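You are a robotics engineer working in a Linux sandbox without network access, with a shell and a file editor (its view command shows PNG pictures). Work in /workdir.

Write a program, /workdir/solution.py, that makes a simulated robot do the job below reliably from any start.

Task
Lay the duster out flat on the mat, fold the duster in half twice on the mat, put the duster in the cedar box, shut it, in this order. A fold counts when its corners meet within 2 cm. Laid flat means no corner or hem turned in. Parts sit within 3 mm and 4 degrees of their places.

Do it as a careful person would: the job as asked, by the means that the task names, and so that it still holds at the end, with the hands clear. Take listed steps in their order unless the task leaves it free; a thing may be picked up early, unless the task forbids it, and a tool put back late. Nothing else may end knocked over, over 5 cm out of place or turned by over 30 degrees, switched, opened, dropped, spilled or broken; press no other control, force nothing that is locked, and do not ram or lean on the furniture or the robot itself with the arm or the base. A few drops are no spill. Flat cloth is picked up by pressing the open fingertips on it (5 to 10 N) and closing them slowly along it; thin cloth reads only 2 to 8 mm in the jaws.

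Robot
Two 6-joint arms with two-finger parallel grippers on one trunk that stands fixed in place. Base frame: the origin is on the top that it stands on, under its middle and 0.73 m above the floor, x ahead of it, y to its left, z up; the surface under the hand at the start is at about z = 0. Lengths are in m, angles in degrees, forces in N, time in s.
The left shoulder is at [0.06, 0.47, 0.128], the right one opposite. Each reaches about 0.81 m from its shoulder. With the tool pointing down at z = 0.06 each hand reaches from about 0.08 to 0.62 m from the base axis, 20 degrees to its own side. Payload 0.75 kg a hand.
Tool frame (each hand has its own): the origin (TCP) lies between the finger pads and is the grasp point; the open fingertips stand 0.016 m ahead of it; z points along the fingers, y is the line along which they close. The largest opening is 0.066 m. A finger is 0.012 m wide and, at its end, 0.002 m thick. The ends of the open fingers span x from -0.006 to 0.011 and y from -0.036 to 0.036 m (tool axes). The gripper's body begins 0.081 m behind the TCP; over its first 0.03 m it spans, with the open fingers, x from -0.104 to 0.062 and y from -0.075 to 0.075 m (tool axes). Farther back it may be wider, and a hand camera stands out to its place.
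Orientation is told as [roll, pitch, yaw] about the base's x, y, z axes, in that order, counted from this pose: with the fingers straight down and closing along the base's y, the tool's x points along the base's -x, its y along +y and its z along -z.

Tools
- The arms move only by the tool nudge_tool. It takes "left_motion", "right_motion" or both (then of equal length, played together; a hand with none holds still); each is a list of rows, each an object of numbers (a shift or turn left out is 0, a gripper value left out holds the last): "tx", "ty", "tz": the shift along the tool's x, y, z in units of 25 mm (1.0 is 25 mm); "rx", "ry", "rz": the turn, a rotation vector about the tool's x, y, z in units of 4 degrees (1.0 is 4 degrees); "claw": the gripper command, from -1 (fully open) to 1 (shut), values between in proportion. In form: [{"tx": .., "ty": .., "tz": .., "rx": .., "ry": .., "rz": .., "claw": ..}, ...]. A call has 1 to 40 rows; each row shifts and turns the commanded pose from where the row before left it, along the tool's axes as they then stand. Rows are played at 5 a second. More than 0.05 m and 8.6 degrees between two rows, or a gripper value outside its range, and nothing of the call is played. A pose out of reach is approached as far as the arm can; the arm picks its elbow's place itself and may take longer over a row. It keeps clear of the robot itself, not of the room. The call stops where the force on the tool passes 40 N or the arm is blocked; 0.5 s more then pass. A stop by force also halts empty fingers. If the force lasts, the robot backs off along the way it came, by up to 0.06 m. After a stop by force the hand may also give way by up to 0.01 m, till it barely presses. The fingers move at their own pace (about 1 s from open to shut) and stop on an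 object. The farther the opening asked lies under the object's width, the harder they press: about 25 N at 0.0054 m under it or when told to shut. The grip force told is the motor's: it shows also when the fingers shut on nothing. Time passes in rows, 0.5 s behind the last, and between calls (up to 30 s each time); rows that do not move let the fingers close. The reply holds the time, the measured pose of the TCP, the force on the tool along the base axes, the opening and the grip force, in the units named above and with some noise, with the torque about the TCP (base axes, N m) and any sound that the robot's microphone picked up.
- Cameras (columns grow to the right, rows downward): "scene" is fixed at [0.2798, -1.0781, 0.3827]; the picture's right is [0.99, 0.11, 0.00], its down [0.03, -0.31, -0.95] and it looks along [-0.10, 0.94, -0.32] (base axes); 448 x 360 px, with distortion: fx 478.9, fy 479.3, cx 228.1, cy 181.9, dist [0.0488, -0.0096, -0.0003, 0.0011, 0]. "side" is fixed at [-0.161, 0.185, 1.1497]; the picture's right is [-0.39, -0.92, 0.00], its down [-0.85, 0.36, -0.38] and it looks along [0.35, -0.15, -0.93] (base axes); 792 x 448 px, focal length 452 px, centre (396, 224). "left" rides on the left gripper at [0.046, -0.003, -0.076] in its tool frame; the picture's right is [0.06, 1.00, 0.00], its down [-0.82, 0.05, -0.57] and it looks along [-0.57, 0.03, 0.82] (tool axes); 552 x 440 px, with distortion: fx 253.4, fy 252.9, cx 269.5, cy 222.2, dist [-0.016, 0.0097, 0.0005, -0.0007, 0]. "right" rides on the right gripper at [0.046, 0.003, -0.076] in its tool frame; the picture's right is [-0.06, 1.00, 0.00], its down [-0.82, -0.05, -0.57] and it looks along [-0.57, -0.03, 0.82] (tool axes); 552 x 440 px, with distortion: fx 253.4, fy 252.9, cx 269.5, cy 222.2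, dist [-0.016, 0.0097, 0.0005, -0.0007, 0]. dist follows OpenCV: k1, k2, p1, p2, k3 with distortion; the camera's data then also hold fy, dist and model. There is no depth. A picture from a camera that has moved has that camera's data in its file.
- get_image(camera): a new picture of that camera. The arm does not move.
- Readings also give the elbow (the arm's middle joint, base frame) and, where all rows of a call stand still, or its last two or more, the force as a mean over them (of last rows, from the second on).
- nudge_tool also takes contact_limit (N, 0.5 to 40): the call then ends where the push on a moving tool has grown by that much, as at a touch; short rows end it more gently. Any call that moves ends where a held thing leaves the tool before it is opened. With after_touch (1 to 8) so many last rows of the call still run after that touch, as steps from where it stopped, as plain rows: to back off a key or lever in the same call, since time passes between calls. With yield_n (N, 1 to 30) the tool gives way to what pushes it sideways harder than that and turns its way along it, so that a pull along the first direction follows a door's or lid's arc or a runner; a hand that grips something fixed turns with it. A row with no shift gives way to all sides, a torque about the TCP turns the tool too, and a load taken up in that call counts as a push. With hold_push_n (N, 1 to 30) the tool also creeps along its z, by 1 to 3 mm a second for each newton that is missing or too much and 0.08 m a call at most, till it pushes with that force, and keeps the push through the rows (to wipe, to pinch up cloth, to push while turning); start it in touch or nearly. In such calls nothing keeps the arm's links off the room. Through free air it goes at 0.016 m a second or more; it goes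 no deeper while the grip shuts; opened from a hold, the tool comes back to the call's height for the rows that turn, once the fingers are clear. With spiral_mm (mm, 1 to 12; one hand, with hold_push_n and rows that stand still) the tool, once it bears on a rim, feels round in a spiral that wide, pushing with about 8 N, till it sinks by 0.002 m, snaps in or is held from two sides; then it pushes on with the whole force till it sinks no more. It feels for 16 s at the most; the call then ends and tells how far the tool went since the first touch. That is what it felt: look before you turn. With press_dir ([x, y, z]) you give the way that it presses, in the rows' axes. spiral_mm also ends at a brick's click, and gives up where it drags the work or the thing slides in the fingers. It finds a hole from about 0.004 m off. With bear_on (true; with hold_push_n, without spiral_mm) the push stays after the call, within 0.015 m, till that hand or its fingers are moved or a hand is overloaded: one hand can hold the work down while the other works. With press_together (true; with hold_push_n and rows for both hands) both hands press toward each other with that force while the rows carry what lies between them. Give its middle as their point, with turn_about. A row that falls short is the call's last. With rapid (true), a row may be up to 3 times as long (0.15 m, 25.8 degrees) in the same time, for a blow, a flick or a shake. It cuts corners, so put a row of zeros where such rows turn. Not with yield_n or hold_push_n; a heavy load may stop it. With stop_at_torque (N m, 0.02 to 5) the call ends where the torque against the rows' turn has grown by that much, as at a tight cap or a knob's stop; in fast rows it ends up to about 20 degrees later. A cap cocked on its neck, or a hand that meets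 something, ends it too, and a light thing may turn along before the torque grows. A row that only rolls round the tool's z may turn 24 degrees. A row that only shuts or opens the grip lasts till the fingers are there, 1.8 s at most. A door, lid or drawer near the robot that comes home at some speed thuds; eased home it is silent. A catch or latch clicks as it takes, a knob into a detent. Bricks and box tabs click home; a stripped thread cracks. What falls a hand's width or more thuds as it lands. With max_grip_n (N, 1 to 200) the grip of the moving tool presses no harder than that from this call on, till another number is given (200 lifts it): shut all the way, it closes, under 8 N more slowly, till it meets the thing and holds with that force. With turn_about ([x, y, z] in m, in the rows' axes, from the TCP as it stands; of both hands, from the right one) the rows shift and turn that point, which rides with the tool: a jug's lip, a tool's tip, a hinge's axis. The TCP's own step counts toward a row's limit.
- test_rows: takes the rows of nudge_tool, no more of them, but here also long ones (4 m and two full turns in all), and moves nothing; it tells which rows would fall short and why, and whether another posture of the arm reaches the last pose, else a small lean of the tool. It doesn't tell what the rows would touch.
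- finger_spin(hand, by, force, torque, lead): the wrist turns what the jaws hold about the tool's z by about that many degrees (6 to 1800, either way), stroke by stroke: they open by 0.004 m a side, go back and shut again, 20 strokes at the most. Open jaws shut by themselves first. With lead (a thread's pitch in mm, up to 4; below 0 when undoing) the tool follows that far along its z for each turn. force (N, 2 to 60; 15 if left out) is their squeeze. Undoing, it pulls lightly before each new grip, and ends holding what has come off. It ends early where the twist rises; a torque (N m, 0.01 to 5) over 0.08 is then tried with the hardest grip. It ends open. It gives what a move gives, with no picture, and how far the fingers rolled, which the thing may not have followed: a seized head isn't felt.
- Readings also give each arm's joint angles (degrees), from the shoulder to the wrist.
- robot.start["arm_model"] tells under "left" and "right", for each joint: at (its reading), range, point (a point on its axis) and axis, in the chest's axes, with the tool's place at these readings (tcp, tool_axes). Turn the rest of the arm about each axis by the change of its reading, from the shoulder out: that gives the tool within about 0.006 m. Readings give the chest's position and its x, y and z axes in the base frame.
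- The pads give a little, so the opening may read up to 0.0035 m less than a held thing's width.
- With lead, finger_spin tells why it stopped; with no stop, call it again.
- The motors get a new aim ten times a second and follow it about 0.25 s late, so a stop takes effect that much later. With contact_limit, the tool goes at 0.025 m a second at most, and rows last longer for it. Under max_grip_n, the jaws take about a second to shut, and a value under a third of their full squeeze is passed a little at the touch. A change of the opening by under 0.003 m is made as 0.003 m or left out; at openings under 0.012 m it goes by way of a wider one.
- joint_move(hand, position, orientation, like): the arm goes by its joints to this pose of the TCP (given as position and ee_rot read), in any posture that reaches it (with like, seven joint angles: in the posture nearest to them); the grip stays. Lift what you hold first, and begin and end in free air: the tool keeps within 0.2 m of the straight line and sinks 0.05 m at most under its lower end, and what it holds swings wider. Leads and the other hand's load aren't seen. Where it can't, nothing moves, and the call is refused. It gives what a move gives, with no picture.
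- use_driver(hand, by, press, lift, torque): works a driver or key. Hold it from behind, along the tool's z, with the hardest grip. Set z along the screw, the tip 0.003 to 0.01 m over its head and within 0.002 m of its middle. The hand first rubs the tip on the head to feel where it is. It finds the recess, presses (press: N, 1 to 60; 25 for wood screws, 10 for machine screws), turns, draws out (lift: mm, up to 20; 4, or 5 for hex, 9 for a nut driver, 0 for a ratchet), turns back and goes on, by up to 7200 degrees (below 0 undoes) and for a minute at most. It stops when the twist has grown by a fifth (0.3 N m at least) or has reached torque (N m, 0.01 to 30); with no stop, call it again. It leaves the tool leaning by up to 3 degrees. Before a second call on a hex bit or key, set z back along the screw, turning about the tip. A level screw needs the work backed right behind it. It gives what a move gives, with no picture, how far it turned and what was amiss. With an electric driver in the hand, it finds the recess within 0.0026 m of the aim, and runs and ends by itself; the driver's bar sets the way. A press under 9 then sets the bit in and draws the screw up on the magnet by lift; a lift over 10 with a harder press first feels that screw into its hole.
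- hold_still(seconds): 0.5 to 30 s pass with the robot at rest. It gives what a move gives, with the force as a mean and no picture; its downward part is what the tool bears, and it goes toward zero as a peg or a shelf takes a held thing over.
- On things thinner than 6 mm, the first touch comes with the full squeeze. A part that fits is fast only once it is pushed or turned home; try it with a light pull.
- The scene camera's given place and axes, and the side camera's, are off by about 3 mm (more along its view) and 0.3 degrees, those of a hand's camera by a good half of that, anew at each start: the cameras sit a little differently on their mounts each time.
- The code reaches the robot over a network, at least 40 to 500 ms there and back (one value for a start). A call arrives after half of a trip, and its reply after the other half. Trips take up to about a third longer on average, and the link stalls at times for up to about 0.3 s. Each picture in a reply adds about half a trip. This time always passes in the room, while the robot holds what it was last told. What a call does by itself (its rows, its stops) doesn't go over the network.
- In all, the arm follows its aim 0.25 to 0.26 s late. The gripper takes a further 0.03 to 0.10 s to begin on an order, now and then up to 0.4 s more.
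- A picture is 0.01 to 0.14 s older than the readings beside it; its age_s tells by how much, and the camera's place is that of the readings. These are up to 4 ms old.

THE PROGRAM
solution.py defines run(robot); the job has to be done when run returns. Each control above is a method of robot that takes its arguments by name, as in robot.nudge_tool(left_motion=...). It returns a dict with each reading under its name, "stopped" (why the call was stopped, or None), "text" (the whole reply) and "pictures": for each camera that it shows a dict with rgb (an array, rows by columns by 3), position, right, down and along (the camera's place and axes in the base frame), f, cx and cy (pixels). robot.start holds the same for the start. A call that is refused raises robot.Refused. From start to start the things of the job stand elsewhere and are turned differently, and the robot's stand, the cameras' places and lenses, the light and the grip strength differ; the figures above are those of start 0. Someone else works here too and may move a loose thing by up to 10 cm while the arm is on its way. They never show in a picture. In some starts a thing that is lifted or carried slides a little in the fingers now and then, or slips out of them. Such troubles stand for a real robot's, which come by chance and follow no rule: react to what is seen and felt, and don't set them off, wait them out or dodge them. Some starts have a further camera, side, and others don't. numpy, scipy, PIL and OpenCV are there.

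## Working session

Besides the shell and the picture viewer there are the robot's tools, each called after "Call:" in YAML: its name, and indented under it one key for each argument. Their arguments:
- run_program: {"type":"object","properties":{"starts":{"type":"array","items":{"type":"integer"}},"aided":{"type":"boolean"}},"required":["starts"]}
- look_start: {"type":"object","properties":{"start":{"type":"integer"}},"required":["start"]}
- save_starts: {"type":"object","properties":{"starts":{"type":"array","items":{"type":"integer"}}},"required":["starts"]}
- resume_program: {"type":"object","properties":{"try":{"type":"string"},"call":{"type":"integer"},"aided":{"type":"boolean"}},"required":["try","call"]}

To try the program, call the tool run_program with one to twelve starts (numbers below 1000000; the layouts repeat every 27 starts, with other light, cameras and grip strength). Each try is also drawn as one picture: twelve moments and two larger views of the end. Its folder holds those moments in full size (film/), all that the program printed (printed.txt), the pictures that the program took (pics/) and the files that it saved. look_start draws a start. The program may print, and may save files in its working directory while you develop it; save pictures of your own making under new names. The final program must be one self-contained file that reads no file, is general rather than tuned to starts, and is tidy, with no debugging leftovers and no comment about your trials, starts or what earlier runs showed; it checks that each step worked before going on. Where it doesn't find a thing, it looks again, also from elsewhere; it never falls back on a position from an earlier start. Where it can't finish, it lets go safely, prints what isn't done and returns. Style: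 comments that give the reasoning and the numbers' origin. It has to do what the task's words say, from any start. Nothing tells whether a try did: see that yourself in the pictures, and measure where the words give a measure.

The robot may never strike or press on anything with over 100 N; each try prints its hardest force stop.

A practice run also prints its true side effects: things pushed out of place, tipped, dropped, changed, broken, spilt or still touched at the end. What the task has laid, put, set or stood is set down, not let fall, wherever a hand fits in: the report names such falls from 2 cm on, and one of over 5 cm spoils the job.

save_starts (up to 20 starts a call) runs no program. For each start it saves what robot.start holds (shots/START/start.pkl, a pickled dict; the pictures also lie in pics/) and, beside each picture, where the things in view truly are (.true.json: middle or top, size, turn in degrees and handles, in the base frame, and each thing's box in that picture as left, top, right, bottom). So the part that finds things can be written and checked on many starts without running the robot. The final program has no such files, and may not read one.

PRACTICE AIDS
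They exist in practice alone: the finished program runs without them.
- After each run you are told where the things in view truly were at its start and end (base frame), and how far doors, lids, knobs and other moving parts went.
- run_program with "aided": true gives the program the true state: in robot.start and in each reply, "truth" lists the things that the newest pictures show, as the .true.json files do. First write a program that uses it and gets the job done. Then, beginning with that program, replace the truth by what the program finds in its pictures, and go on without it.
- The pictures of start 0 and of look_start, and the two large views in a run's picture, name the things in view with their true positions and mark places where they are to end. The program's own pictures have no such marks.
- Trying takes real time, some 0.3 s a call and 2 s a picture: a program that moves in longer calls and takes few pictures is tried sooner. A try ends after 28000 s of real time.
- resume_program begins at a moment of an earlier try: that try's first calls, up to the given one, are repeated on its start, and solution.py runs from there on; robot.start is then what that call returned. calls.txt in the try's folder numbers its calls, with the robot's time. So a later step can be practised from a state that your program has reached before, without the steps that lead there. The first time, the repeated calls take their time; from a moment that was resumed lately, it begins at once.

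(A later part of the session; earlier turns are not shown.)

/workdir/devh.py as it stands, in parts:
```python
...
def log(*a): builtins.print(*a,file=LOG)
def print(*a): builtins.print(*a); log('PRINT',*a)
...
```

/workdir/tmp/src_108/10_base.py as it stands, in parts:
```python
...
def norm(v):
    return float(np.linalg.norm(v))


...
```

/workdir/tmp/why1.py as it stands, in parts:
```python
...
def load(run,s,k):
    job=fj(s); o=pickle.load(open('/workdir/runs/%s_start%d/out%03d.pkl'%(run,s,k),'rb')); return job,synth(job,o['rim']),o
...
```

```bash
cd /workdir && for d in runs/108_start*; do echo $d; grep -h "^QUAD [0-9]* \(F1\|F2\|box\) \|ACT stagger\|ACT nip\|ACT tilt\|ACT bite\|ACT scoop\|ACT shift\|starting over" $d/log.txt | sed -E 's/ diag \[[^]]*\]//; s/true sides.*GAPS/GAPS/; s/tip \[[^]]*\] stray/stray/; s/ (tips|target) .*//; s/#[0-9]+//; s/PRINT//' | cut -c1-260; done
```

```text
runs/108_start100
QUAD 17 F1 t767  open 0.52 mid [194, -110] sides [271, 140, 272, 136] blunt [5, 2, 1, 12] stray 8 GAPS [6, 270, 7, 271, 273, 268] [[331, -173, 2], [328, -168, 1], [58, -178, 1], [60, -183, 5]]
ACT scoop True [0.0021, 0.0023]
ACT shift [-9, 1]
ACT shift [-10, 1]
QUAD 18 F2 t831  open 0.26 mid [156, -107] sides [142, 141, 130, 136] blunt [7, 5, 3, 5] stray 5 GAPS [13, 20, 7, 17, 17, 15] [[89, -180, 19], [101, -184, 18], [92, -174, 3], [96, -180, 4]]
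ACT stagger 12
ACT nip True 0.0043
ACT shift [5, -2]
ACT tilt 45 gap 8
ACT bite True 0.0031 [159, -93, 26] [15, 15, 8, 9, 8, 7] t870 
QUAD 19 box t888  open 0.25 mid [272, 210] sides [141, 132, 126, 137] blunt [5, 4, 4, 1] stray 4 GAPS [13, 7, 3, 12, 10, 5] [[207, 137, 25], [220, 134, 24], [214, 132, 20], [217, 132, 21]]
ACT stagger 11
 888 s: starting over, as FORCED.
QUAD 20 box t893  open 0.27 mid [278, 210] sides [150, 141, 127, 143] blunt [8, 3, 4, 2] stray 5 GAPS [13, 7, 3, 12, 10, 5] [[207, 137, 25], [220, 134, 24], [214, 132, 20], [217, 132, 21]]
QUAD 30 F1 t1278  open 0.53 mid [197, -114] sides [270, 136, 281, 138] blunt [3, 6, 3, 4] stray 4 GAPS [4, 268, 7, 264, 270, 262] [[332, -177, 2], [330, -174, 1], [62, -183, 1], [68, -186, 3]]
ACT scoop True [0.0021, 0.0026]
ACT shift [-22, 8]
ACT shift [-22, 9]
QUAD 31 F2 t1337  open 0.25 mid [152, -108] sides [136, 138, 130, 136] blunt [2, 6, 5, 9] stray 7 GAPS [12, 26, 5, 18, 18, 23] [[86, -169, 16], [92, -172, 26], [91, -178, 1], [95, -179, 4]]
ACT stagger 11
runs/108_start101
QUAD 6 F1 t253  open 0.49 mid [205, -107] sides [272, 116, 274, 141] blunt [4, 3, 2, 6] stray 6 GAPS [4, 274, 53, 223, 275, 222] [[75, -183, 3], [76, -180, 1], [349, -159, 1], [297, -166, 8]]
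 253 s: starting over, as the fold's corners do not meet.
QUAD 7 F1 t256  open 0.50 mid [206, -106] sides [273, 117, 274, 143] blunt [3, 2, 2, 4] stray 3 GAPS [4, 274, 53, 223, 275, 222] [[75, -183, 3], [76, -180, 1], [349, -159, 1], [297, -166, 8]]
runs/108_start102
QUAD 6 F1 t252  open 0.52 mid [216, -104] sides [267, 137, 275, 138] blunt [3, 2, 2, 5] stray 4 GAPS [267, 7, 268, 6, 270, 265] [[82, -174, 5], [349, -174, 7], [352, -168, 4], [84, -170, 1]]
ACT scoop True [0.002, 0.0027]
ACT shift [-7, 11]
ACT shift [-7, 10]
QUAD 7 F2 t316  open 0.27 mid [174, -89] sides [137, 145, 135, 135] blunt [8, 4, 5, 3] stray 5 GAPS [9, 2, 10, 4, 11, 8] [[116, -162, 3], [108, -157, 3], [107, -156, 4], [116, -158, 1]]
ACT stagger 5
ACT nip True 0.0053
ACT shift [3, 8]
ACT tilt 39 gap 10
ACT bite True 0.003 [178, -74, 24] [9, 4, 6, 4, 6, 8] t364 
QUAD 8 box t383  open 0.26 mid [288, 224] sides [136, 139, 128, 135] blunt [6, 4, 3, 3] stray 4 GAPS [11, 5, 5, 3, 7, 8] [[230, 147, 20], [222, 153, 20], [227, 152, 21], [228, 148, 19]]
ACT stagger 1
 383 s: starting over, as FORCED.
QUAD 9 box t388  open 0.28 mid [293, 225] sides [142, 144, 134, 142] blunt [5, 4, 3, 3] stray 3 GAPS [11, 5, 5, 3, 7, 8] [[230, 147, 20], [222, 153, 20], [227, 152, 21], [228, 148, 19]]
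QUAD 18 F1 t738  open 0.50 mid [227, -98] sides [265, 126, 277, 139] blunt [1, 1, 7, 6] stray 9 GAPS [7, 269, 14, 262, 269, 262] [[100, -179, 6], [99, -174, 1], [368, -155, 2], [360, -145, 7]]
ACT scoop True [0.0022, 0.0025]
ACT shift [6, 31]
ACT shift [6, 33]
QUAD 19 F2 t804  open 0.27 mid [191, -53] sides [117, 174, 129, 159] blunt [2, 5, 19, 23] stray 19 GAPS [4, 19, 40, 41, 15, 43] [[142, -137, 2], [138, -136, 1], [155, -143, 2], [169, -106, 9]]
 804 s: starting over, as the fold's corners do not meet.
QUAD 20 F2 t806  open 0.27 mid [192, -53] sides [116, 169, 130, 159] blunt [3, 3, 18, 23] stray 19 GAPS [4, 19, 40, 41, 15, 43] [[142, -137, 2], [138, -136, 1], [155, -143, 2], [169, -106, 9]]
runs/108_start103
QUAD 16 F1 t650  open 0.51 mid [206, -111] sides [264, 136, 277, 135] blunt [2, 2, 2, 4] stray 2 GAPS [268, 3, 268, 6, 266, 270] [[341, -177, 2], [73, -182, 3], [75, -183, 1], [344, -171, 1]]
ACT scoop True [0.0018, 0.0022]
ACT shift [-12, 2]
ACT shift [-13, 2]
QUAD 17 F2 t710  open 0.27 mid [159, -110] sides [151, 140, 126, 136] blunt [4, 3, 2, 1] stray 2 GAPS [14, 3, 12, 14, 16, 11] [[89, -181, 6], [103, -183, 3], [104, -181, 1], [101, -180, 13]]
 710 s: starting over, as the fold's corners do not meet.
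QUAD 18 F2 t711  open 0.27 mid [161, -111] sides [152, 140, 129, 136] blunt [4, 4, 1, 2] stray 3 GAPS [14, 3, 12, 14, 16, 11] [[89, -181, 6], [103, -183, 3], [104, -181, 1], [101, -180, 13]]
runs/108_start104
QUAD 11 F1 t543  open 0.51 mid [215, -124] sides [275, 130, 270, 141] blunt [3, 14, 2, 4] stray 10 GAPS [7, 269, 10, 272, 276, 265] [[352, -185, 1], [345, -185, 3], [76, -183, 10], [80, -184, 1]]
 543 s: starting over, as the fold's corners do not meet.
QUAD 12 F1 t548  open 0.51 mid [216, -124] sides [274, 129, 272, 140] blunt [2, 14, 1, 4] stray 10 GAPS [7, 269, 10, 272, 276, 265] [[352, -185, 1], [345, -185, 3], [76, -183, 10], [80, -184, 1]]
runs/108_start105
QUAD 10 F1 t404  open 0.52 mid [212, -118] sides [269, 139, 271, 140] blunt [4, 2, 9, 4] stray 6 GAPS [270, 9, 265, 13, 272, 264] [[69, -176, 1], [339, -191, 2], [340, -199, 5], [76, -173, 11]]
ACT scoop True [0.002, 0.0023]
ACT shift [-14, 14]
ACT shift [-14, 15]
QUAD 11 F2 t463  open 0.27 mid [147, -110] sides [147, 147, 128, 136] blunt [15, 6, 6, 0] stray 10 GAPS [17, 13, 22, 11, 25, 11] [[78, -176, 1], [79, -172, 18], [69, -165, 22], [85, -174, 9]]
 463 s: starting over, as the fold's corners do not meet.
QUAD 12 F2 t465  open 0.27 mid [148, -109] sides [148, 147, 129, 137] blunt [16, 6, 6, 1] stray 11 GAPS [17, 13, 22, 11, 25, 11] [[78, -176, 1], [79, -172, 18], [69, -165, 22], [85, -174, 9]]
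QUAD 24 F1 t951  open 0.52 mid [205, -120] sides [270, 136, 277, 136] blunt [4, 4, 3, 2] stray 3 GAPS [8, 268, 4, 269, 272, 265] [[340, -187, 1], [336, -194, 2], [68, -183, 3], [71, -181, 1]]
ACT scoop True [0.0023, 0.0023]
ACT shift [-15, 6]
ACT shift [-15, 6]
QUAD 25 F2 t1018  open 0.27 mid [158, -114] sides [139, 142, 136, 134] blunt [4, 3, 5, 3] stray 3 GAPS [3, 5, 3, 8, 7, 7] [[94, -185, 8], [93, -187, 6], [91, -184, 2], [93, -182, 1]]
ACT stagger 3
ACT nip True 0.0035
ACT shift [5, 14]
ACT tilt 45 gap 9
ACT bite False 0.0199 [154, -63, 55] [4, 5, 3, 8, 8, 6] t1062 
QUAD 26 box t1072  open 0.26 mid [166, -99] sides [138, 134, 133, 138] blunt [5, 2, 1, 3] stray 4 GAPS [4, 5, 3, 8, 8, 6] [[98, -168, 7], [94, -168, 5], [92, -165, 2], [95, -164, 1]]
ACT stagger 7
ACT nip True 0.0035
ACT shift [14, 17]
ACT tilt 39 gap 11
ACT bite True 0.0035 [173, -81, 25] [5, 4, 5, 10, 9, 7] t1117 
QUAD 27 box t1137  open 0.25 mid [275, 214] sides [134, 131, 125, 140] blunt [8, 2, 1, 6] stray 5 GAPS [8, 4, 9, 12, 12, 10] [[209, 148, 24], [202, 151, 21], [200, 154, 19], [208, 158, 18]]
ACT stagger 10
runs/108_start106
QUAD 23 F1 t1032  open 0.53 mid [212, -111] sides [271, 140, 277, 136] blunt [2, 3, 1, 2] stray 3 GAPS [11, 268, 6, 269, 273, 264] [[72, -174, 1], [77, -180, 9], [345, -182, 2], [341, -178, 1]]
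ACT scoop True [0.0022, 0.0026]
ACT shift [-11, 15]
ACT shift [-12, 15]
QUAD 24 F2 t1101  open 0.26 mid [154, -96] sides [134, 143, 135, 134] blunt [1, 4, 8, 3] stray 5 GAPS [11, 11, 5, 22, 20, 12] [[85, -165, 1], [90, -168, 10], [92, -164, 20], [97, -163, 19]]
ACT stagger 2
ACT nip True 0.0019
ACT bite False 0.0659 [270, 270, 197] [11, 12, 6, 24, 22, 14] t1124 
QUAD 25 box t1131  open 0.24 mid [155, -102] sides [141, 133, 124, 135] blunt [2, 6, 14, 2] stray 13 GAPS [11, 12, 6, 24, 22, 14] [[79, -161, 1], [84, -164, 10], [87, -160, 21], [93, -160, 20]]
 1131 s: starting over, as the folded duster was not carried to the box.
QUAD 26 box t1137  open 0.25 mid [156, -101] sides [144, 130, 124, 137] blunt [2, 8, 9, 3] stray 9 GAPS [11, 12, 6, 24, 22, 14] [[79, -161, 1], [84, -164, 10], [87, -160, 21], [93, -160, 20]]
runs/108_start107
QUAD 14 F1 t627  open 0.52 mid [201, -112] sides [266, 138, 277, 135] blunt [3, 3, 1, 3] stray 3 GAPS [264, 5, 267, 4, 264, 267] [[75, -185, 5], [339, -176, 2], [339, -171, 1], [72, -182, 4]]
ACT scoop True [0.0019, 0.0025]
ACT shift [-27, 14]
ACT shift [-26, 14]
QUAD 15 F2 t692  open 0.26 mid [151, -94] sides [136, 139, 138, 135] blunt [4, 2, 4, 3] stray 2 GAPS [9, 1, 13, 3, 10, 12] [[103, -174, 4], [108, -173, 12], [108, -172, 13], [100, -173, 3]]
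ACT stagger 10
ACT nip True 0.0047
ACT shift [-3, 0]
ACT tilt 45 gap 33
ACT bite True 0.0043 [145, -82, 27] [14, 2, 17, 3, 16, 15] t737 
QUAD 16 box t756  open 0.27 mid [277, 204] sides [128, 139, 145, 156] blunt [12, 2, 5, 27] stray 24 GAPS [17, 4, 26, 15, 17, 28] [[212, 132, 21], [218, 146, 29], [221, 144, 30], [219, 119, 22]]
 756 s: starting over, as the duster came unfolded in the box.
QUAD 17 box t761  open 0.30 mid [282, 203] sides [137, 144, 153, 163] blunt [9, 1, 6, 28] stray 25 GAPS [17, 4, 26, 15, 17, 28] [[212, 132, 21], [218, 146, 29], [221, 144, 30], [219, 119, 22]]
runs/108_start96
QUAD 12 F1 t532  open 0.52 mid [211, -111] sides [270, 136, 276, 138] blunt [4, 9, 2, 3] stray 6 GAPS [272, 4, 266, 13, 277, 262] [[353, -165, 1], [81, -181, 1], [77, -182, 2], [343, -174, 1]]
ACT scoop True [0.0017, 0.0023]
ACT shift [-4, 5]
ACT shift [-5, 6]
QUAD 13 F2 t596  open 0.26 mid [167, -106] sides [136, 138, 132, 135] blunt [5, 5, 3, 3] stray 6 GAPS [16, 2, 12, 5, 14, 14] [[113, -182, 16], [109, -178, 1], [108, -179, 3], [109, -179, 15]]
ACT stagger 5
ACT nip True 0.0026
ACT bite False 0.0657 [271, 272, 195] [17, 3, 12, 5, 15, 14] t618 
QUAD 14 box t624  open 0.26 mid [162, -109] sides [137, 137, 132, 141] blunt [5, 4, 0, 3] stray 3 GAPS [17, 3, 12, 5, 15, 14] [[115, -188, 16], [109, -184, 1], [108, -186, 3], [110, -186, 15]]
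ACT stagger 4
ACT nip True 0.0043
ACT shift [19, 13]
ACT tilt 42 gap 8
ACT bite True 0.003 [168, -89, 27] [18, 2, 9, 11, 17, 11] t670 
QUAD 15 box t688  open 0.26 mid [280, 213] sides [141, 134, 129, 138] blunt [8, 2, 1, 2] stray 5 GAPS [14, 5, 11, 9, 15, 13] [[219, 142, 32], [217, 144, 18], [213, 147, 19], [213, 148, 30]]
ACT stagger 1
 688 s: starting over, as FORCED.
QUAD 16 box t691  open 0.29 mid [280, 213] sides [149, 142, 136, 146] blunt [9, 3, 2, 2] stray 6 GAPS [14, 5, 11, 9, 15, 13] [[219, 142, 32], [217, 144, 18], [213, 147, 19], [213, 148, 30]]
runs/108_start97
QUAD 8 F1 t344  open 0.53 mid [214, -122] sides [272, 139, 274, 137] blunt [3, 6, 2, 3] stray 4 GAPS [7, 269, 14, 268, 276, 261] [[73, -183, 2], [80, -185, 1], [349, -193, 1], [341, -194, 13]]
ACT scoop True [0.0024, 0.0024]
ACT shift [-14, 18]
ACT shift [-13, 17]
QUAD 9 F2 t417  open 0.27 mid [169, -108] sides [139, 138, 138, 136] blunt [3, 3, 3, 4] stray 3 GAPS [5, 15, 10, 2, 12, 5] [[99, -175, 2], [104, -176, 1], [97, -173, 14], [100, -174, 4]]
ACT stagger 0
ACT nip True 0.0039
ACT shift [11, 10]
ACT tilt 45 gap 6
ACT bite True 0.003 [172, -90, 28] [5, 14, 10, 2, 12, 6] t465 
QUAD 10 box t484  open 0.25 mid [298, 210] sides [132, 137, 128, 135] blunt [5, 1, 2, 3] stray 16 GAPS [4, 14, 13, 7, 13, 8] [[239, 133, 20], [242, 134, 18], [240, 137, 32], [237, 140, 20]]
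 484 s: starting over, as the duster came unfolded in the box.
QUAD 11 box t490  open 0.28 mid [306, 211] sides [145, 143, 133, 142] blunt [5, 3, 1, 3] stray 4 GAPS [4, 14, 13, 7, 13, 8] [[239, 133, 20], [242, 134, 18], [240, 137, 32], [237, 140, 20]]
QUAD 16 F1 t707  open 0.53 mid [216, -118] sides [275, 136, 277, 137] blunt [5, 7, 3, 6] stray 5 GAPS [7, 273, 16, 268, 277, 265] [[75, -178, 6], [79, -175, 1], [352, -187, 1], [343, -190, 14]]
ACT scoop True [0.0024, 0.0024]
ACT shift [-11, 17]
ACT shift [-10, 17]
QUAD 17 F2 t783  open 0.26 mid [167, -105] sides [137, 137, 135, 137] blunt [3, 3, 2, 5] stray 3 GAPS [4, 18, 16, 5, 16, 4] [[100, -175, 3], [100, -172, 1], [107, -170, 17], [98, -170, 4]]
ACT stagger 7
ACT nip True 0.0039
ACT shift [8, 7]
ACT tilt 42 gap 10
ACT bite True 0.003 [168, -89, 26] [4, 13, 12, 4, 10, 4] t833 
QUAD 18 box t852  open 0.25 mid [297, 213] sides [135, 134, 125, 134] blunt [6, 1, 1, 1] stray 3 GAPS [3, 14, 14, 4, 13, 6] [[234, 140, 20], [236, 140, 18], [240, 142, 31], [232, 144, 20]]
ACT stagger 5
 852 s: starting over, as FORCED.
QUAD 19 box t858  open 0.27 mid [302, 215] sides [139, 142, 128, 142] blunt [5, 3, 1, 5] stray 3 GAPS [3, 14, 14, 4, 13, 6] [[234, 140, 20], [236, 140, 18], [240, 142, 31], [232, 144, 20]]
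runs/108_start98
QUAD 24 F1 t1099  open 0.49 mid [211, -105] sides [269, 140, 277, 119] blunt [1, 6, 1, 8] stray 12 GAPS [262, 18, 251, 29, 277, 236] [[70, -158, 3], [331, -176, 10], [346, -177, 1], [95, -173, 5]]
 1099 s: starting over, as the fold's corners do not meet.
QUAD 25 F1 t1104  open 0.49 mid [211, -104] sides [272, 140, 277, 116] blunt [1, 7, 0, 8] stray 14 GAPS [262, 18, 251, 29, 277, 236] [[70, -158, 3], [331, -176, 10], [346, -177, 1], [95, -173, 5]]
runs/108_start99
QUAD 10 F1 t370  open 0.53 mid [216, -106] sides [278, 133, 277, 139] blunt [8, 5, 2, 2] stray 5 GAPS [10, 273, 3, 278, 279, 272] [[73, -166, 1], [79, -168, 9], [352, -172, 3], [351, -170, 1]]
ACT scoop True [0.0021, 0.0023]
ACT shift [-3, 12]
ACT shift [-3, 12]
QUAD 11 F2 t436  open 0.26 mid [170, -92] sides [140, 141, 133, 137] blunt [10, 5, 4, 1] stray 6 GAPS [5, 20, 9, 24, 18, 25] [[110, -162, 1], [115, -164, 1], [106, -158, 18], [112, -159, 25]]
 436 s: starting over, as the fold's corners do not meet.
QUAD 12 F2 t438  open 0.27 mid [170, -91] sides [141, 143, 133, 140] blunt [10, 5, 5, 2] stray 7 GAPS [5, 20, 9, 24, 18, 25] [[110, -162, 1], [115, -164, 1], [106, -158, 18], [112, -159, 25]]
QUAD 23 F1 t885  open 0.52 mid [206, -110] sides [265, 139, 276, 135] blunt [2, 6, 3, 4] stray 5 GAPS [264, 8, 232, 66, 271, 227] [[75, -178, 16], [339, -177, 1], [345, -172, 1], [117, -130, 1]]
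ACT scoop True [0.0018, 0.0028]
ACT shift [-11, 11]
ACT shift [-9, 10]
QUAD 24 F2 t950  open 0.27 mid [168, -95] sides [134, 142, 137, 138] blunt [2, 3, 4, 10] stray 8 GAPS [17, 6, 50, 51, 20, 46] [[111, -171, 3], [113, -162, 17], [113, -165, 22], [142, -130, 1]]
 950 s: starting over, as the fold's corners do not meet.
QUAD 25 F2 t952  open 0.27 mid [167, -93] sides [134, 146, 138, 140] blunt [2, 5, 4, 13] stray 11 GAPS [17, 6, 50, 51, 20, 46] [[111, -171, 3], [113, -162, 17], [113, -165, 22], [142, -130, 1]]
```

```bash
cd /workdir && cat /sys/fs/cgroup/memory.events /sys/fs/cgroup/memory.max /sys/fs/cgroup/memory.peak 2>&1 | head -12; free -m; nproc; df -h /workdir | tail -1; du -sh runs runs/108_start104 2>/dev/null; dmesg 2>/dev/null | tail -5; sed -n 1,45p src/30_view.py; for d in runs/108_start*; do echo $d $(ls $d/look*.pkl | wc -l) $(ls $d/pics | wc -l); done; ls runs/108_start104 | grep -v "^look\|^out"
```

```text
cat: /sys/fs/cgroup/memory.events: No such file or directory
cat: /sys/fs/cgroup/memory.max: No such file or directory
cat: /sys/fs/cgroup/memory.peak: No such file or directory
               total        used        free      shared  buff/cache   available
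Mem:            3984         393        3300          13         534        3591
Swap:              0           0           0
2
/dev/vda        252G  7.2G   74G   9% /
5.4G	runs
# ---------------------------------------------------------------- pictures

def sample(image, pixels):
    """The image's values at an array of (column, row) places; NaN outside of it."""
    flat = pixels.reshape(-1, 2).astype(np.float32)
    count = len(flat)
    flat = np.vstack([flat, np.zeros((-count % 1000, 2), np.float32)]).reshape(-1, 1000, 2)
    values = cv2.remap(image, flat, None, cv2.INTER_LINEAR, borderValue=(np.nan,) * 3)
    return values.reshape(-1, *image.shape[2:])[:count].reshape(pixels.shape[:-1] + image.shape[2:])


def disc(radius):
    return cv2.getStructuringElement(cv2.MORPH_ELLIPSE, (2 * radius + 1,) * 2)


def grow(mask, radius):
    return cv2.dilate(mask.astype(np.uint8), disc(radius)) > 0


def shrink(mask, radius):
    return ~grow(~mask, radius)


def blur(image, sigma):
    return cv2.GaussianBlur(image.astype(np.float32), (0, 0), sigma)


class View:
    """A picture with its camera's true pose."""

    def __init__(self, picture, arm=None):
        self.rgb = blur(picture["rgb"], 0.7)
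        self.focal = vec(picture["f"], picture.get("fy", picture["f"]))
        self.middle = vec(picture["cx"], picture["cy"])
        self.distortion = vec(picture.get("dist", np.zeros(5)))
        left, _, right = np.linalg.svd(np.array([picture[k] for k in ("right", "down", "along")]).T)
        self.told = self.pose = pose_of(picture["position"], left @ right)
        self.arm = arm
        if arm is not None:
            self.angles, self.tool = arm.angles, arm.pose
            self.pose = arm.camera_pose(self.angles, self.told)

    def project(self, points, pose=None):
        pose = self.pose if pose is None else pose
        q = (points - pose[:3, 3]) @ pose[:3, :3]
runs/108_start100 100 208
runs/108_start101 73 154
runs/108_start102 95 198
runs/108_start103 85 178
runs/108_start104 83 174
runs/108_start105 89 186
runs/108_start106 90 188
runs/108_start107 78 164
runs/108_start96 76 160
runs/108_start97 86 180
runs/108_start98 79 166
runs/108_start99 95 198
calls.txt
film
film.png
log.txt
pics
printed.txt
solution.py
```

```bash
cd /workdir && cat > tmp/tr.py <<'EOF'
import sys,re,glob,pickle,numpy as np
def parse(d):
    ev=[]; act=None; hems=None
    for l in open(d+'/log.txt',errors='ignore'):
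        if l.startswith('QUAD'):
            w=l.split(); n=int(w[1])
            try: o=pickle.load(open(d+'/out%03d.pkl'%n,'rb'))
            except Exception: continue
            rim=o['rim'][::2]; L=np.linalg.norm(rim[:,None]-rim,axis=2).max()
            ev.append(dict(d=d,n=n,kind=w[2],t=int(w[3][1:]),open=o['open'],L=L,act=act,o=o,blunt=max(eval(re.search(r'blunt (\[.*?\])',l).group(1))),line=l)); act=None
        elif l.startswith('ACT') and l.split()[1] in('corner','ends','hem','flip','fetch','iron','slide'):
            m=re.search(r'\[.*?\]',l); act=(l.split()[1],l.split()[2],eval(m.group(0)) if m else None)
        elif l.startswith('HEMS') and ev: ev[-1]['hems']=eval(l[5:])
        elif l.startswith('PLAN') and ev: ev[-1].setdefault('plans',[]).append(l.strip())
        elif l.startswith('UP') and ev: ev[-1]['up']=l.strip()
    return ev
if __name__=='__main__':
    R={}
    for run in ('084','091','095','097','103','107','108'):
        for d in sorted(glob.glob('/workdir/runs/%s_start*'%run)): R[d.split('/')[-1].replace('_start',':')]=parse(d)
    pickle.dump(R,open('/workdir/tmp/tr.pkl','wb'))
EOF
python3 tmp/tr.py; cat > tmp/tr1.py <<'EOF'
import pickle,numpy as np
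R=pickle.load(open('/workdir/tmp/tr.pkl','rb'))
rows=[]
for k,ev in R.items():
    for i,e in enumerate(ev):
        if e['act'] and e['act'][0] in('corner','fetch') and e['act'][1]=='True':
            p=ev[i-1]; m=p['o'].get('marks'); t=p['o']['truth']
            dc=np.linalg.norm(t[:,:2]-m[0],axis=1) if m is not None and t is not None else [0]
            nxt=' '.join('%s%.2f'%(x['kind'][0],x['open']) for x in ev[i+1:i+3])
            t2=e['o']['truth']; diag=max(np.linalg.norm(t2[0]-t2[2]),np.linalg.norm(t2[1]-t2[3]))
            rows.append((p['kind'][:5],e['act'][0][0],p['open'],int(p['L']*1000),e['act'][2][0],int(min(dc)*1000),int((np.array(dc)<0.07).sum()),e['open'],int(e['L']*1000),int(diag*1000),nxt,k))
import collections
for kind in sorted(set(r[0] for r in rows)):
    rr=[r for r in rows if r[0]==kind]
    print('== after',kind,len(rr),'meanL',np.mean([r[8] for r in rr]).round(),'share diag>300',np.mean([r[9]>300 for r in rr]).round(2))
    if kind!='start':
        for r in rr: print('   %s from %.2f L%d w%d dcorner %d(%d) -> %.2f L%d diag%d | %s %s'%r[1:])
rr=[r for r in rows if r[0]=='start']
print(sorted((r[5],r[4],r[8],r[9]) for r in rr))
EOF
python3 tmp/tr1.py
```

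```text
== after F1 3 meanL 343.0 share diag>300 0.67
   c from 0.50 L301 w24 dcorner 40(2) -> 0.45 L382 diag384 | e0.58 h0.96 108:101
   c from 0.51 L299 w23 dcorner 42(2) -> 0.33 L359 diag367 | e0.46 h0.52 108:104
   c from 0.49 L298 w25 dcorner 34(2) -> 0.40 L288 diag236 | c0.33 e0.32 108:98
== after F2 9 meanL 240.0 share diag>300 0.0
   c from 0.27 L193 w23 dcorner 96(0) -> 0.29 L265 diag196 | e0.30 e0.28 091:49
   c from 0.31 L199 w37 dcorner 93(0) -> 0.23 L196 diag148 | e0.28 c0.37 091:57
   c from 0.27 L190 w27 dcorner 98(0) -> 0.37 L295 diag235 | c0.38 e0.37 103:85
   c from 0.27 L185 w22 dcorner 95(0) -> 0.44 L278 diag231 | e0.51 103:92
   c from 0.27 L184 w36 dcorner 56(1) -> 0.27 L204 diag76 | c0.37 e0.30 108:102
   c from 0.27 L194 w38 dcorner 106(0) -> 0.24 L172 diag107 | c0.44 e0.42 108:103
   c from 0.27 L190 w20 dcorner 98(0) -> 0.38 L281 diag214 | c0.52 e0.51 108:105
   c from 0.27 L186 w21 dcorner 102(0) -> 0.37 L277 diag224 | c0.44 e0.48 108:99
   c from 0.27 L188 w21 dcorner 66(1) -> 0.24 L193 diag51 | c0.34 e0.37 108:99
== after box 12 meanL 260.0 share diag>300 0.0
   f from 0.24 L178 w40 dcorner 37(4) -> 0.36 L256 diag204 | c0.43 e0.45 091:51
   c from 0.25 L184 w18 dcorner 86(0) -> 0.40 L269 diag248 | c0.47 e0.51 091:58
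   f from 0.24 L179 w34 dcorner 43(4) -> 0.29 L269 diag224 | c0.40 e0.32 091:59
   f from 0.24 L172 w24 dcorner 47(4) -> 0.39 L294 diag270 |  103:91
   f from 0.18 L185 w26 dcorner 39(4) -> 0.34 L278 diag256 | c0.48 e0.45 103:95
   f from 0.27 L191 w23 dcorner 113(0) -> 0.31 L244 diag140 | c0.33 e0.39 108:100
   f from 0.28 L193 w31 dcorner 76(0) -> 0.37 L253 diag198 | c0.35 c0.52 108:102
   c from 0.25 L185 w38 dcorner 99(0) -> 0.22 L174 diag124 | c0.21 c0.18 108:106
   f from 0.30 L198 w25 dcorner 126(0) -> 0.38 L266 diag239 | c0.44 e0.49 108:107
   f from 0.29 L196 w33 dcorner 123(0) -> 0.28 L215 diag106 | c0.40 c0.40 108:96
   f from 0.28 L193 w27 dcorner 82(0) -> 0.43 L324 diag288 | e0.70 h1.02 108:97
   f from 0.27 L190 w42 dcorner 53(4) -> 0.45 L284 diag277 | c0.30 c0.27 108:97
== after corne 29 meanL 277.0 share diag>300 0.31
   c from 0.49 L345 w20 dcorner 93(0) -> 0.45 L268 diag191 | e0.48 c0.36 084:40
   c from 0.36 L251 w31 dcorner 33(2) -> 0.37 L297 diag281 | e0.50 c0.38 084:40
   c from 0.24 L217 w23 dcorner 40(2) -> 0.29 L267 diag183 | e0.31 c0.33 091:48
   c from 0.45 L320 w27 dcorner 84(0) -> 0.38 L243 diag143 | c0.26 c0.27 091:55
   c from 0.38 L243 w42 dcorner 20(2) -> 0.26 L254 diag160 | c0.27 e0.40 091:55
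   c from 0.26 L254 w23 dcorner 33(1) -> 0.27 L249 diag206 | e0.40 c0.35 091:55
   c from 0.40 L269 w26 dcorner 46(2) -> 0.47 L351 diag349 | e0.51 h0.88 091:58
   c from 0.18 L171 w39 dcorner 19(3) -> 0.23 L194 diag50 | c0.24 c0.36 095:70
   c from 0.23 L194 w55 dcorner 30(2) -> 0.24 L194 diag53 | c0.36 e0.37 095:70
   c from 0.24 L194 w29 dcorner 34(3) -> 0.36 L364 diag347 | e0.37 c0.36 095:70
   c from 0.47 L360 w37 dcorner 43(1) -> 0.42 L358 diag363 | e0.50 h0.83 103:92
   c from 0.23 L209 w30 dcorner 45(2) -> 0.36 L296 diag293 | c0.44 e0.39 108:101
   c from 0.36 L296 w19 dcorner 42(1) -> 0.44 L333 diag330 | e0.39 h0.40 108:101
   c from 0.35 L264 w27 dcorner 46(2) -> 0.52 L338 diag339 | e0.52 h1.01 108:102
   c from 0.27 L204 w29 dcorner 42(2) -> 0.37 L259 diag195 | e0.30 c0.30 108:102
   c from 0.30 L254 w26 dcorner 35(2) -> 0.35 L277 diag275 | e0.26 h0.35 108:102
   c from 0.24 L172 w25 dcorner 39(1) -> 0.44 L275 diag181 | e0.42 c0.50 108:103
   c from 0.29 L222 w25 dcorner 40(1) -> 0.32 L380 diag377 | e0.52 h0.99 108:103
   c from 0.38 L281 w35 dcorner 35(1) -> 0.52 L341 diag340 | e0.51 h0.90 108:105
   c from 0.22 L174 w45 dcorner 39(1) -> 0.21 L178 diag88 | c0.18 c0.17 108:106
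   c from 0.21 L178 w35 dcorner 33(2) -> 0.18 L178 diag73 | c0.17 108:106
   c from 0.18 L178 w54 dcorner 22(2) -> 0.17 L165 diag61 |  108:106
   c from 0.40 L287 w23 dcorner 19(1) -> 0.40 L323 diag319 | e0.49 h0.69 108:96
   c from 0.30 L268 w36 dcorner 46(2) -> 0.27 L243 diag236 | e0.30 c0.32 108:97
   c from 0.32 L275 w39 dcorner 69(1) -> 0.34 L282 diag192 | e0.36 h0.36 108:97
   c from 0.22 L239 w34 dcorner 26(2) -> 0.24 L224 diag86 | e0.31 c0.39 108:98
   c from 0.40 L288 w22 dcorner 63(1) -> 0.33 L284 diag224 | e0.32 c0.41 108:98
   c from 0.37 L277 w14 dcorner 42(2) -> 0.44 L353 diag360 | e0.48 h0.79 108:99
   c from 0.24 L193 w44 dcorner 44(2) -> 0.34 L253 diag202 | e0.37 c0.43 108:99
== after ends 52 meanL 327.0 share diag>300 0.67
   c from 0.50 L370 w21 dcorner 35(2) -> 0.59 L364 diag371 | e0.56 e0.47 084:37
   c from 0.48 L356 w20 dcorner 44(1) -> 0.37 L349 diag348 | e0.43 c0.38 084:38
   c from 0.43 L361 w37 dcorner 44(1) -> 0.38 L354 diag358 | e0.40 c0.40 084:38
   c from 0.40 L348 w33 dcorner 42(1) -> 0.40 L364 diag367 | e0.42 c0.40 084:38
   c from 0.42 L362 w26 dcorner 42(1) -> 0.40 L372 diag370 | e0.44 c0.44 084:38
   c from 0.44 L362 w18 dcorner 25(2) -> 0.44 L333 diag325 | e0.46 c0.39 084:38
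   c from 0.46 L306 w73 dcorner 34(1) -> 0.39 L322 diag305 |  084:38
   c from 0.35 L325 w25 dcorner 48(1) -> 0.40 L361 diag359 | e0.56 h0.57 084:39
   c from 0.52 L360 w20 dcorner 43(1) -> 0.36 L339 diag341 | e0.48 c0.49 084:40
   c from 0.48 L284 w31 dcorner 37(1) -> 0.36 L251 diag135 | c0.37 e0.50 084:40
   c from 0.50 L308 w35 dcorner 42(1) -> 0.38 L311 diag308 | e0.53 h1.00 084:40
   c from 0.53 L327 w30 dcorner 43(1) -> 0.50 L354 diag357 | e0.51 c0.28 084:41
   c from 0.51 L348 w26 dcorner 32(2) -> 0.28 L250 diag95 | e0.18 c0.43 084:41
   c from 0.18 L235 w19 dcorner 22(2) -> 0.43 L338 diag341 | e0.30 c0.33 084:41
   c from 0.30 L343 w19 dcorner 46(1) -> 0.33 L334 diag338 | e0.31 c0.31 084:41
   c from 0.31 L337 w26 dcorner 45(1) -> 0.31 L314 diag321 | e0.68 c0.37 084:41
   c from 0.68 L339 w22 dcorner 42(1) -> 0.37 L375 diag383 | e0.49 084:41
   c from 0.47 L365 w24 dcorner 27(2) -> 0.41 L289 diag236 | e0.52 c0.58 084:46
   c from 0.52 L301 w27 dcorner 43(1) -> 0.58 L374 diag377 | e0.51 h0.77 084:46
   c from 0.28 L244 w123 dcorner 42(2) -> 0.24 L251 diag171 | e0.32 c0.32 091:49
   c from 0.32 L235 w23 dcorner 41(2) -> 0.32 L246 diag130 | e0.32 c0.39 091:49
   c from 0.32 L238 w32 dcorner 42(2) -> 0.39 L319 diag318 | e0.40 c0.41 091:49
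   c from 0.40 L358 w21 dcorner 41(1) -> 0.41 L362 diag372 |  091:49
   c from 0.40 L369 w26 dcorner 45(1) -> 0.31 L368 diag377 | e0.50 h0.71 091:50
   c from 0.45 L336 w22 dcorner 45(2) -> 0.45 L327 diag326 | e0.44 e0.43 091:51
   c from 0.43 L295 w25 dcorner 12(2) -> 0.44 L348 diag355 | e0.48 h0.85 091:51
   c from 0.37 L362 w31 dcorner 47(1) -> 0.47 L372 diag378 | e0.55 h1.01 091:54
   c from 0.40 L278 w30 dcorner 45(2) -> 0.35 L334 diag337 | e0.46 h0.70 091:55
   c from 0.28 L185 w22 dcorner 46(1) -> 0.37 L367 diag375 | e0.49 h0.48 091:57
   c from 0.32 L264 w20 dcorner 8(2) -> 0.39 L293 diag211 | e0.49 c0.49 091:59
   c from 0.49 L290 w27 dcorner 43(1) -> 0.49 L323 diag319 | e0.53 h0.85 091:59
   c from 0.37 L348 w29 dcorner 39(1) -> 0.36 L377 diag378 | e0.48 h0.58 095:70
   c from 0.49 L336 w26 dcorner 40(1) -> 0.54 L340 diag317 | e0.56 h0.96 097:76
   c from 0.37 L296 w23 dcorner 36(2) -> 0.40 L377 diag377 | e0.37 c0.34 103:89
   c from 0.37 L379 w27 dcorner 48(1) -> 0.34 L374 diag380 | e0.38 h0.28 103:89
   c from 0.33 L267 w47 dcorner 11(2) -> 0.33 L260 diag239 |  103:89
   c from 0.32 L346 w28 dcorner 39(1) -> 0.36 L350 diag347 | e0.33 h0.31 103:91
   c from 0.33 L332 w23 dcorner 42(1) -> 0.39 L378 diag385 | e0.37 h0.74 103:95
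   c from 0.45 L328 w33 dcorner 26(2) -> 0.39 L295 diag241 |  103:95
   c from 0.30 L242 w40 dcorner 32(2) -> 0.30 L254 diag213 | c0.35 e0.26 108:102
   c from 0.49 L333 w23 dcorner 42(1) -> 0.47 L356 diag363 | e0.46 e0.58 108:103
   c from 0.42 L284 w27 dcorner 45(1) -> 0.50 L323 diag281 | e0.46 h0.39 108:103
   c from 0.48 L358 w33 dcorner 43(1) -> 0.32 L359 diag355 | e0.53 h0.55 108:104
   c from 0.30 L277 w21 dcorner 7(2) -> 0.32 L275 diag263 | c0.34 e0.36 108:97
   c from 0.46 L351 w15 dcorner 40(2) -> 0.48 L334 diag323 | e0.50 c0.22 108:98
   c from 0.50 L331 w37 dcorner 37(2) -> 0.22 L239 diag63 | c0.24 e0.31 108:98
   c from 0.31 L249 w15 dcorner 38(1) -> 0.39 L311 diag277 | e0.36 c0.34 108:98
   c from 0.36 L294 w28 dcorner 44(1) -> 0.34 L305 diag277 | e0.44 h0.87 108:98
   c from 0.32 L291 w22 dcorner 38(2) -> 0.41 L365 diag365 |  108:98
   c from 0.37 L263 w30 dcorner 13(1) -> 0.43 L304 diag256 | e0.51 c0.43 108:99
   c from 0.51 L293 w48 dcorner 24(1) -> 0.43 L300 diag280 | e0.39 c0.40 108:99
   c from 0.39 L294 w37 dcorner 17(1) -> 0.40 L288 diag262 |  108:99
== after ends- 3 meanL 270.0 share diag>300 0.0
   c from 0.27 L250 w40 dcorner 61(1) -> 0.24 L217 diag107 | c0.29 e0.31 091:48
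   c from 0.31 L277 w28 dcorner 22(2) -> 0.33 L299 diag276 | e0.45 c0.50 091:48
   c from 0.54 L320 w29 dcorner 23(1) -> 0.30 L294 diag258 | e0.52 h1.01 095:60
== after fetch 8 meanL 300.0 share diag>300 0.38
   c from 0.36 L256 w27 dcorner 39(2) -> 0.43 L335 diag341 | e0.45 c0.45 091:51
   c from 0.29 L269 w44 dcorner 40(2) -> 0.40 L277 diag221 | e0.32 c0.39 091:59
   c from 0.34 L278 w17 dcorner 35(2) -> 0.48 L324 diag319 | e0.45 c0.39 103:95
   c from 0.31 L244 w22 dcorner 22(2) -> 0.33 L335 diag347 | e0.39 h0.93 108:100
   c from 0.37 L253 w20 dcorner 20(2) -> 0.35 L264 diag228 | c0.52 e0.52 108:102
   c from 0.38 L266 w21 dcorner 13(2) -> 0.44 L312 diag286 | e0.49 h0.79 108:107
   c from 0.28 L215 w26 dcorner 56(1) -> 0.40 L287 diag201 | c0.40 e0.49 108:96
   c from 0.45 L284 w36 dcorner 88(0) -> 0.30 L268 diag198 | c0.27 e0.30 108:97
== after hem 2 meanL 322.0 share diag>300 0.5
   c from 0.74 L333 w22 dcorner 41(1) -> 0.55 L330 diag289 | e0.54 h0.57 103:93
   c from 0.35 L243 w23 dcorner 42(3) -> 0.43 L315 diag304 | e0.43 108:102
== after hem-m 7 meanL 294.0 share diag>300 0.43
   c from 0.56 L375 w22 dcorner 78(0) -> 0.31 L305 diag312 | e0.36 h0.47 095:60
   c from 0.55 L369 w18 dcorner 96(0) -> 0.57 L317 diag283 | e0.53 e0.54 095:60
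   c from 0.54 L372 w15 dcorner 44(2) -> 0.42 L322 diag300 | e0.54 h0.82 095:68
   c from 0.53 L355 w38 dcorner 79(0) -> 0.18 L171 diag59 | c0.23 c0.24 095:70
   c from 0.45 L355 w30 dcorner 45(1) -> 0.47 L360 diag364 | c0.42 e0.50 103:92
   c from 0.41 L323 w52 dcorner 51(2) -> 0.29 L222 diag146 | c0.32 e0.52 108:103
   c from 0.36 L331 w27 dcorner 42(1) -> 0.39 L363 diag368 | e0.51 h0.83 108:105
== after hem-x 5 meanL 295.0 share diag>300 0.4
   c from 0.24 L200 w44 dcorner 11(2) -> 0.33 L296 diag190 | e0.30 e0.27 091:48
   c from 0.28 L197 w43 dcorner 25(3) -> 0.30 L258 diag179 | e0.33 c0.33 103:89
   c from 0.31 L239 w28 dcorner 38(3) -> 0.34 L334 diag336 | e0.43 h0.51 103:91
   c from 0.24 L183 w32 dcorner 45(1) -> 0.25 L219 diag130 | c0.23 c0.36 108:101
   c from 0.44 L287 w45 dcorner 56(1) -> 0.35 L369 diag374 | e0.36 h0.76 108:106
== after start 84 meanL 350.0 share diag>300 1.0
[(12, 21, 351, 347), (15, 18, 356, 359), (16, 19, 357, 364), (18, 23, 349, 352), (20, 22, 353, 350), (20, 22, 355, 360), (20, 23, 357, 359), (21, 20, 330, 319), (21, 20, 358, 366), (21, 22, 344, 335), (21, 22, 358, 369), (21, 23, 344, 349), (22, 23, 330, 321), (23, 22, 337, 335), (24, 25, 334, 329), (24, 28, 330, 310), (25, 22, 354, 352), (25, 25, 324, 330), (26, 22, 345, 326), (26, 25, 318, 318), (26, 25, 348, 339), (26, 27, 356, 357), (27, 21, 356, 356), (27, 24, 357, 353), (29, 23, 353, 358), (29, 29, 352, 354), (30, 23, 363, 373), (30, 27, 354, 353), (30, 27, 358, 358), (31, 22, 356, 360), (31, 24, 334, 326), (31, 24, 371, 382), (32, 20, 352, 359), (32, 28, 350, 354), (33, 22, 345, 357), (33, 24, 345, 350), (39, 20, 349, 355), (39, 23, 341, 352), (39, 32, 345, 343), (40, 21, 321, 312), (40, 23, 305, 307), (41, 26, 321, 320), (42, 24, 339, 333), (42, 25, 312, 310), (42, 27, 375, 382),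 (42, 29, 315, 326), (43, 26, 337, 343), (43, 27, 339, 348), (43, 30, 310, 306), (44, 21, 370, 380), (44, 23, 329, 337), (44, 23, 361, 367), (44, 24, 365, 376), (44, 24, 372, 386), (44, 25, 362, 376), (44, 25, 375, 383), (44, 26, 307, 302), (44, 27, 358, 350), (44, 28, 349, 335), (44, 29, 368, 377), (44, 31, 369, 379), (45, 21, 343, 343), (45, 22, 378, 385), (45, 23, 366, 378), (45, 23, 368, 375), (45, 25, 373, 382), (45, 26, 370, 380), (45, 29, 356, 354), (46, 20, 369, 381), (46, 22, 360, 358), (46, 23, 324, 327), (46, 23, 359, 365), (46, 23, 360, 372), (46, 23, 377, 384), (46, 24, 370, 381), (46, 26, 340, 342), (46, 32, 336, 335), (47, 25, 367, 378), (47, 25, 367, 378), (48, 22, 345, 321), (48, 22, 372, 357), (48, 24, 377, 385), (49, 26, 370, 372), (52, 23, 339, 345)]
```

```bash
cd /workdir && cat > tmp/tr2.py <<'EOF'
import pickle,numpy as np,collections
R=pickle.load(open('/workdir/tmp/tr.pkl','rb'))
T=collections.defaultdict(list)
def ob(o): return '<.40' if o<0.40 else '<.47' if o<0.47 else '<.62' if o<0.62 else '<.80' if o<0.8 else '<.93' if o<0.93 else 'open'
for k,ev in R.items():
    last=None
    for i,e in enumerate(ev):
        if e['act']:
            p=ev[i-1]; a=e['act'][0]
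            if a in('hem','ends','flip') and p['open']<0.93:
                d=p.get('hems',[(9,)]); d=d[0][0] if d else 9
                nx=[x for x in ev[i+1:i+3] if x['act']]
                T[(last,ob(p['open']),a)].append((e['act'][1],e['open'],d,e['t']-p['t'],nx[0]['open'] if nx else None,nx[0]['act'][0] if nx else None,k,p['L']))
            if e['act'][1]!='missed': last=a
        elif e['kind'] in('F1','F2','box'): last='fold'
for key in sorted(T,key=str):
    v=T[key]; 
    if key[2]=='ends': print(key,len(v),'dt',int(np.median([x[3] for x in v])),'| then',' '.join('%s%d>%s%d'%('m' if x[0]=='missed' else '',x[1]*100,(x[5] or '-')[0],(x[4] or 0)*100) for x in sorted(v,key=lambda x:x[1])))
    else: print(key,len(v),'dt',int(np.median([x[3] for x in v])),'>=.8: %.2f'%np.mean([x[1]>=0.8 for x in v]),'|',' '.join('%.1f:%s%d'%(x[2],'m' if x[0]=='missed' else 'x' if x[0]=='False' else '',x[1]*100) for x in sorted(v,key=lambda x:x[2])))
EOF
python3 tmp/tr2.py
```

```text
('corner', '<.40', 'ends') 80 dt 46 | then 17>c42 26>h34 m26>c23 28>c24 28>c36 29>c31 m29>e28 29>c30 m30>e26 m30>c33 30>c38 31>c30 31>c38 31>c39 32>c41 32>c32 32>c35 32>c38 32>c33 33>h31 33>h35 35>c40 35>h36 35>h76 35>h47 36>c33 36>c36 36>-0 36>h73 36>c34 37>c42 37>h27 38>h92 38>h66 40>c40 40>c40 40>c35 41>c42 43>h101 43>h50 43>c38 43>h98 43>c44 44>h77 44>h86 44>h80 45>h70 45>c49 46>h69 46>h97 46>h51 47>h74 47>h58 47>c49 48>c53 48>h51 49>h69 49>h51 49>-0 49>h47 49>c49 49>c38 50>h71 50>h82 51>h52 51>h53 51>h97 52>h100 52>h98 52>h55 53>h100 53>c50 53>h71 54>h51 55>h103 56>h101 57>h87 58>h77 64>h98 67>c36
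('corner', '<.47', 'ends') 58 dt 46 | then 30>c33 37>c47 39>c40 39>h39 m40>e47 m40>e54 42>c50 42>c39 43>-0 43>c44 m43>e50 m43>e43 m44>e46 44>h61 45>c44 45>h99 46>c39 46>c40 46>h42 m46>e44 47>h62 47>h101 47>c37 47>h84 47>c36 47>h78 48>h100 48>h79 49>h82 50>c59 50>c43 50>h49 50>h53 50>h88 50>h51 m51>-0 51>h87 51>h49 52>c57 52>h59 52>h54 52>h99 53>h78 53>h82 53>h54 54>h101 54>h102 54>h100 55>h56 55>h102 55>h56 56>h102 57>h95 57>h97 57>h101 59>h101 61>h99 63>h100
('corner', '<.62', 'ends') 43 dt 47 | then 44>c39 46>h38 m46>e57 46>h99 47>h56 49>h73 49>c21 50>h89 51>h76 51>c27 51>h100 51>c35 52>h52 52>h102 52>h95 52>h90 52>h57 m53>e53 53>h84 53>h102 53>h56 m53>c30 53>h49 54>h101 54>h102 54>h102 54>h49 55>h91 55>h101 m55>e46 55>h95 55>h100 55>h55 55>h102 55>h102 56>h101 58>h101 58>h102 58>h103 58>h100 59>h100 59>h59 60>h92
('ends', '<.40', 'hem') 11 dt 66 >=.8: 0.09 | 2.5:73 2.9:92 3.0:47 3.1:66 3.2:39 3.5:m35 3.7:x31 4.6:76 5.0:x27 6.2:m36 6.4:34
('ends', '<.47', 'hem') 18 dt 62 >=.8: 0.50 | 1.5:51 1.7:38 2.0:99 2.7:101 2.9:70 3.1:95 3.3:98 3.3:95 3.6:77 4.0:42 4.3:77 4.4:99 4.4:69 4.9:61 5.0:86 5.1:80 5.8:50 6.9:97
('ends', '<.62', 'hem') 104 dt 54 >=.8: 0.55 | 0.9:103 1.0:101 1.0:100 1.0:100 1.0:x51 1.1:101 1.1:m56 1.1:99 1.1:97 1.2:m56 1.2:74 1.2:101 1.2:101 1.2:100 1.2:101 1.2:102 1.2:102 1.2:102 1.2:100 1.3:m56 1.3:x51 1.3:102 1.4:100 1.4:101 1.5:102 1.5:95 1.5:102 1.5:49 1.5:53 1.6:102 1.6:88 1.6:101 1.6:100 1.6:87 1.6:98 1.7:m52 1.7:m54 1.8:101 1.8:90 1.8:100 1.9:m52 1.9:74 1.9:95 1.9:71 1.9:102 2.0:100 2.0:100 2.0:82 2.0:69 2.1:58 2.1:92 2.2:71 2.2:82 2.2:87 2.3:102 2.3:82 2.3:103 2.5:90 2.5:51 2.5:49 2.6:73 2.8:95 2.8:55 2.8:78 3.0:84 3.0:59 3.1:100 3.2:m49 3.2:100 3.2:84 3.2:80 3.2:49 3.2:m52 3.2:97 3.3:m47 3.3:62 3.4:76 3.5:76 3.6:91 3.7:63 3.8:56 3.9:77 3.9:101 3.9:44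 3.9:53 3.9:89 4.0:x56 4.0:101 4.0:55 4.1:64 4.1:49 4.3:51 4.3:56 4.3:102 4.3:77 4.4:79 4.7:99 4.8:59 5.1:102 5.1:56 5.6:m54 5.9:m57 6.1:78 6.1:87
('ends', '<.80', 'hem') 5 dt 48 >=.8: 0.60 | 0.8:102 1.1:100 1.8:98 2.4:m69 2.5:78
('fetch', '<.47', 'ends') 1 dt 61 | then 69>h102
('flip', '<.80', 'hem') 2 dt 45 >=.8: 1.00 | 0.5:103 0.8:83
('flip', '<.93', 'hem') 29 dt 45 >=.8: 0.90 | 0.5:x77 0.6:99 0.6:101 0.7:101 0.7:103 0.8:88 0.8:102 0.8:99 0.8:102 0.9:17 0.9:100 1.0:m78 1.0:100 1.0:m81 1.0:84 1.0:103 1.1:96 1.1:103 1.1:103 1.1:85 1.2:102 1.3:102 1.3:103 1.4:98 1.4:100 1.4:102 1.6:100 1.7:102 2.0:103
('fold', '<.62', 'ends') 1 dt 73 | then 37>c40
('hem', '<.40', 'hem') 3 dt 45 >=.8: 0.00 | 2.3:43 3.3:m39 3.5:m41
('hem', '<.47', 'hem') 5 dt 47 >=.8: 0.00 | 2.7:m45 2.8:44 3.1:m45 3.7:m45 4.1:m45
('hem', '<.62', 'ends') 13 dt 46 | then 39>c31 41>h77 48>c47 48>h63 49>h44 50>h100 51>h49 51>h77 52>h100 52>h56 52>h100 54>h64 57>h102
('hem', '<.62', 'hem') 16 dt 54 >=.8: 0.38 | 0.9:83 1.2:91 1.2:m48 1.3:x24 1.5:98 1.7:43 2.3:80 2.3:x90 2.4:m58 2.5:m50 2.7:95 3.0:x43 3.1:m54 3.6:m54 3.6:m52 3.7:m51
('hem', '<.80', 'ends') 5 dt 74 | then 42>h95 46>h95 47>c32 50>h80 71>h69
('hem', '<.80', 'hem') 29 dt 59 >=.8: 0.69 | 0.2:80 0.4:99 0.6:100 0.6:98 0.7:100 0.7:78 0.7:86 0.8:x75 0.8:101 0.9:65 0.9:92 1.0:72 1.0:99 1.0:63 1.0:77 1.1:96 1.1:97 1.1:97 1.1:97 1.1:m74 1.4:97 1.4:102 1.4:101 1.5:99 1.7:99 1.9:97 2.1:x67 2.3:80 4.3:73
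('hem', '<.93', 'ends') 2 dt 123 | then 46>c47 54>-0
('hem', '<.93', 'hem') 43 dt 59 >=.8: 0.93 | 0.4:96 0.5:82 0.5:98 0.6:100 0.6:104 0.6:90 0.7:83 0.7:100 0.7:81 0.8:101 0.8:m84 0.8:97 0.8:103 0.8:101 0.9:98 1.0:90 1.0:95 1.1:90 1.1:99 1.1:96 1.1:99 1.2:97 1.2:99 1.3:98 1.3:102 1.3:92 1.3:98 1.4:100 1.5:96 1.5:103 1.7:82 1.7:x24 2.0:92 2.0:100 2.0:85 2.0:m87 2.0:100 2.2:100 2.3:75 2.3:89 2.8:86 2.8:96 4.1:73
```

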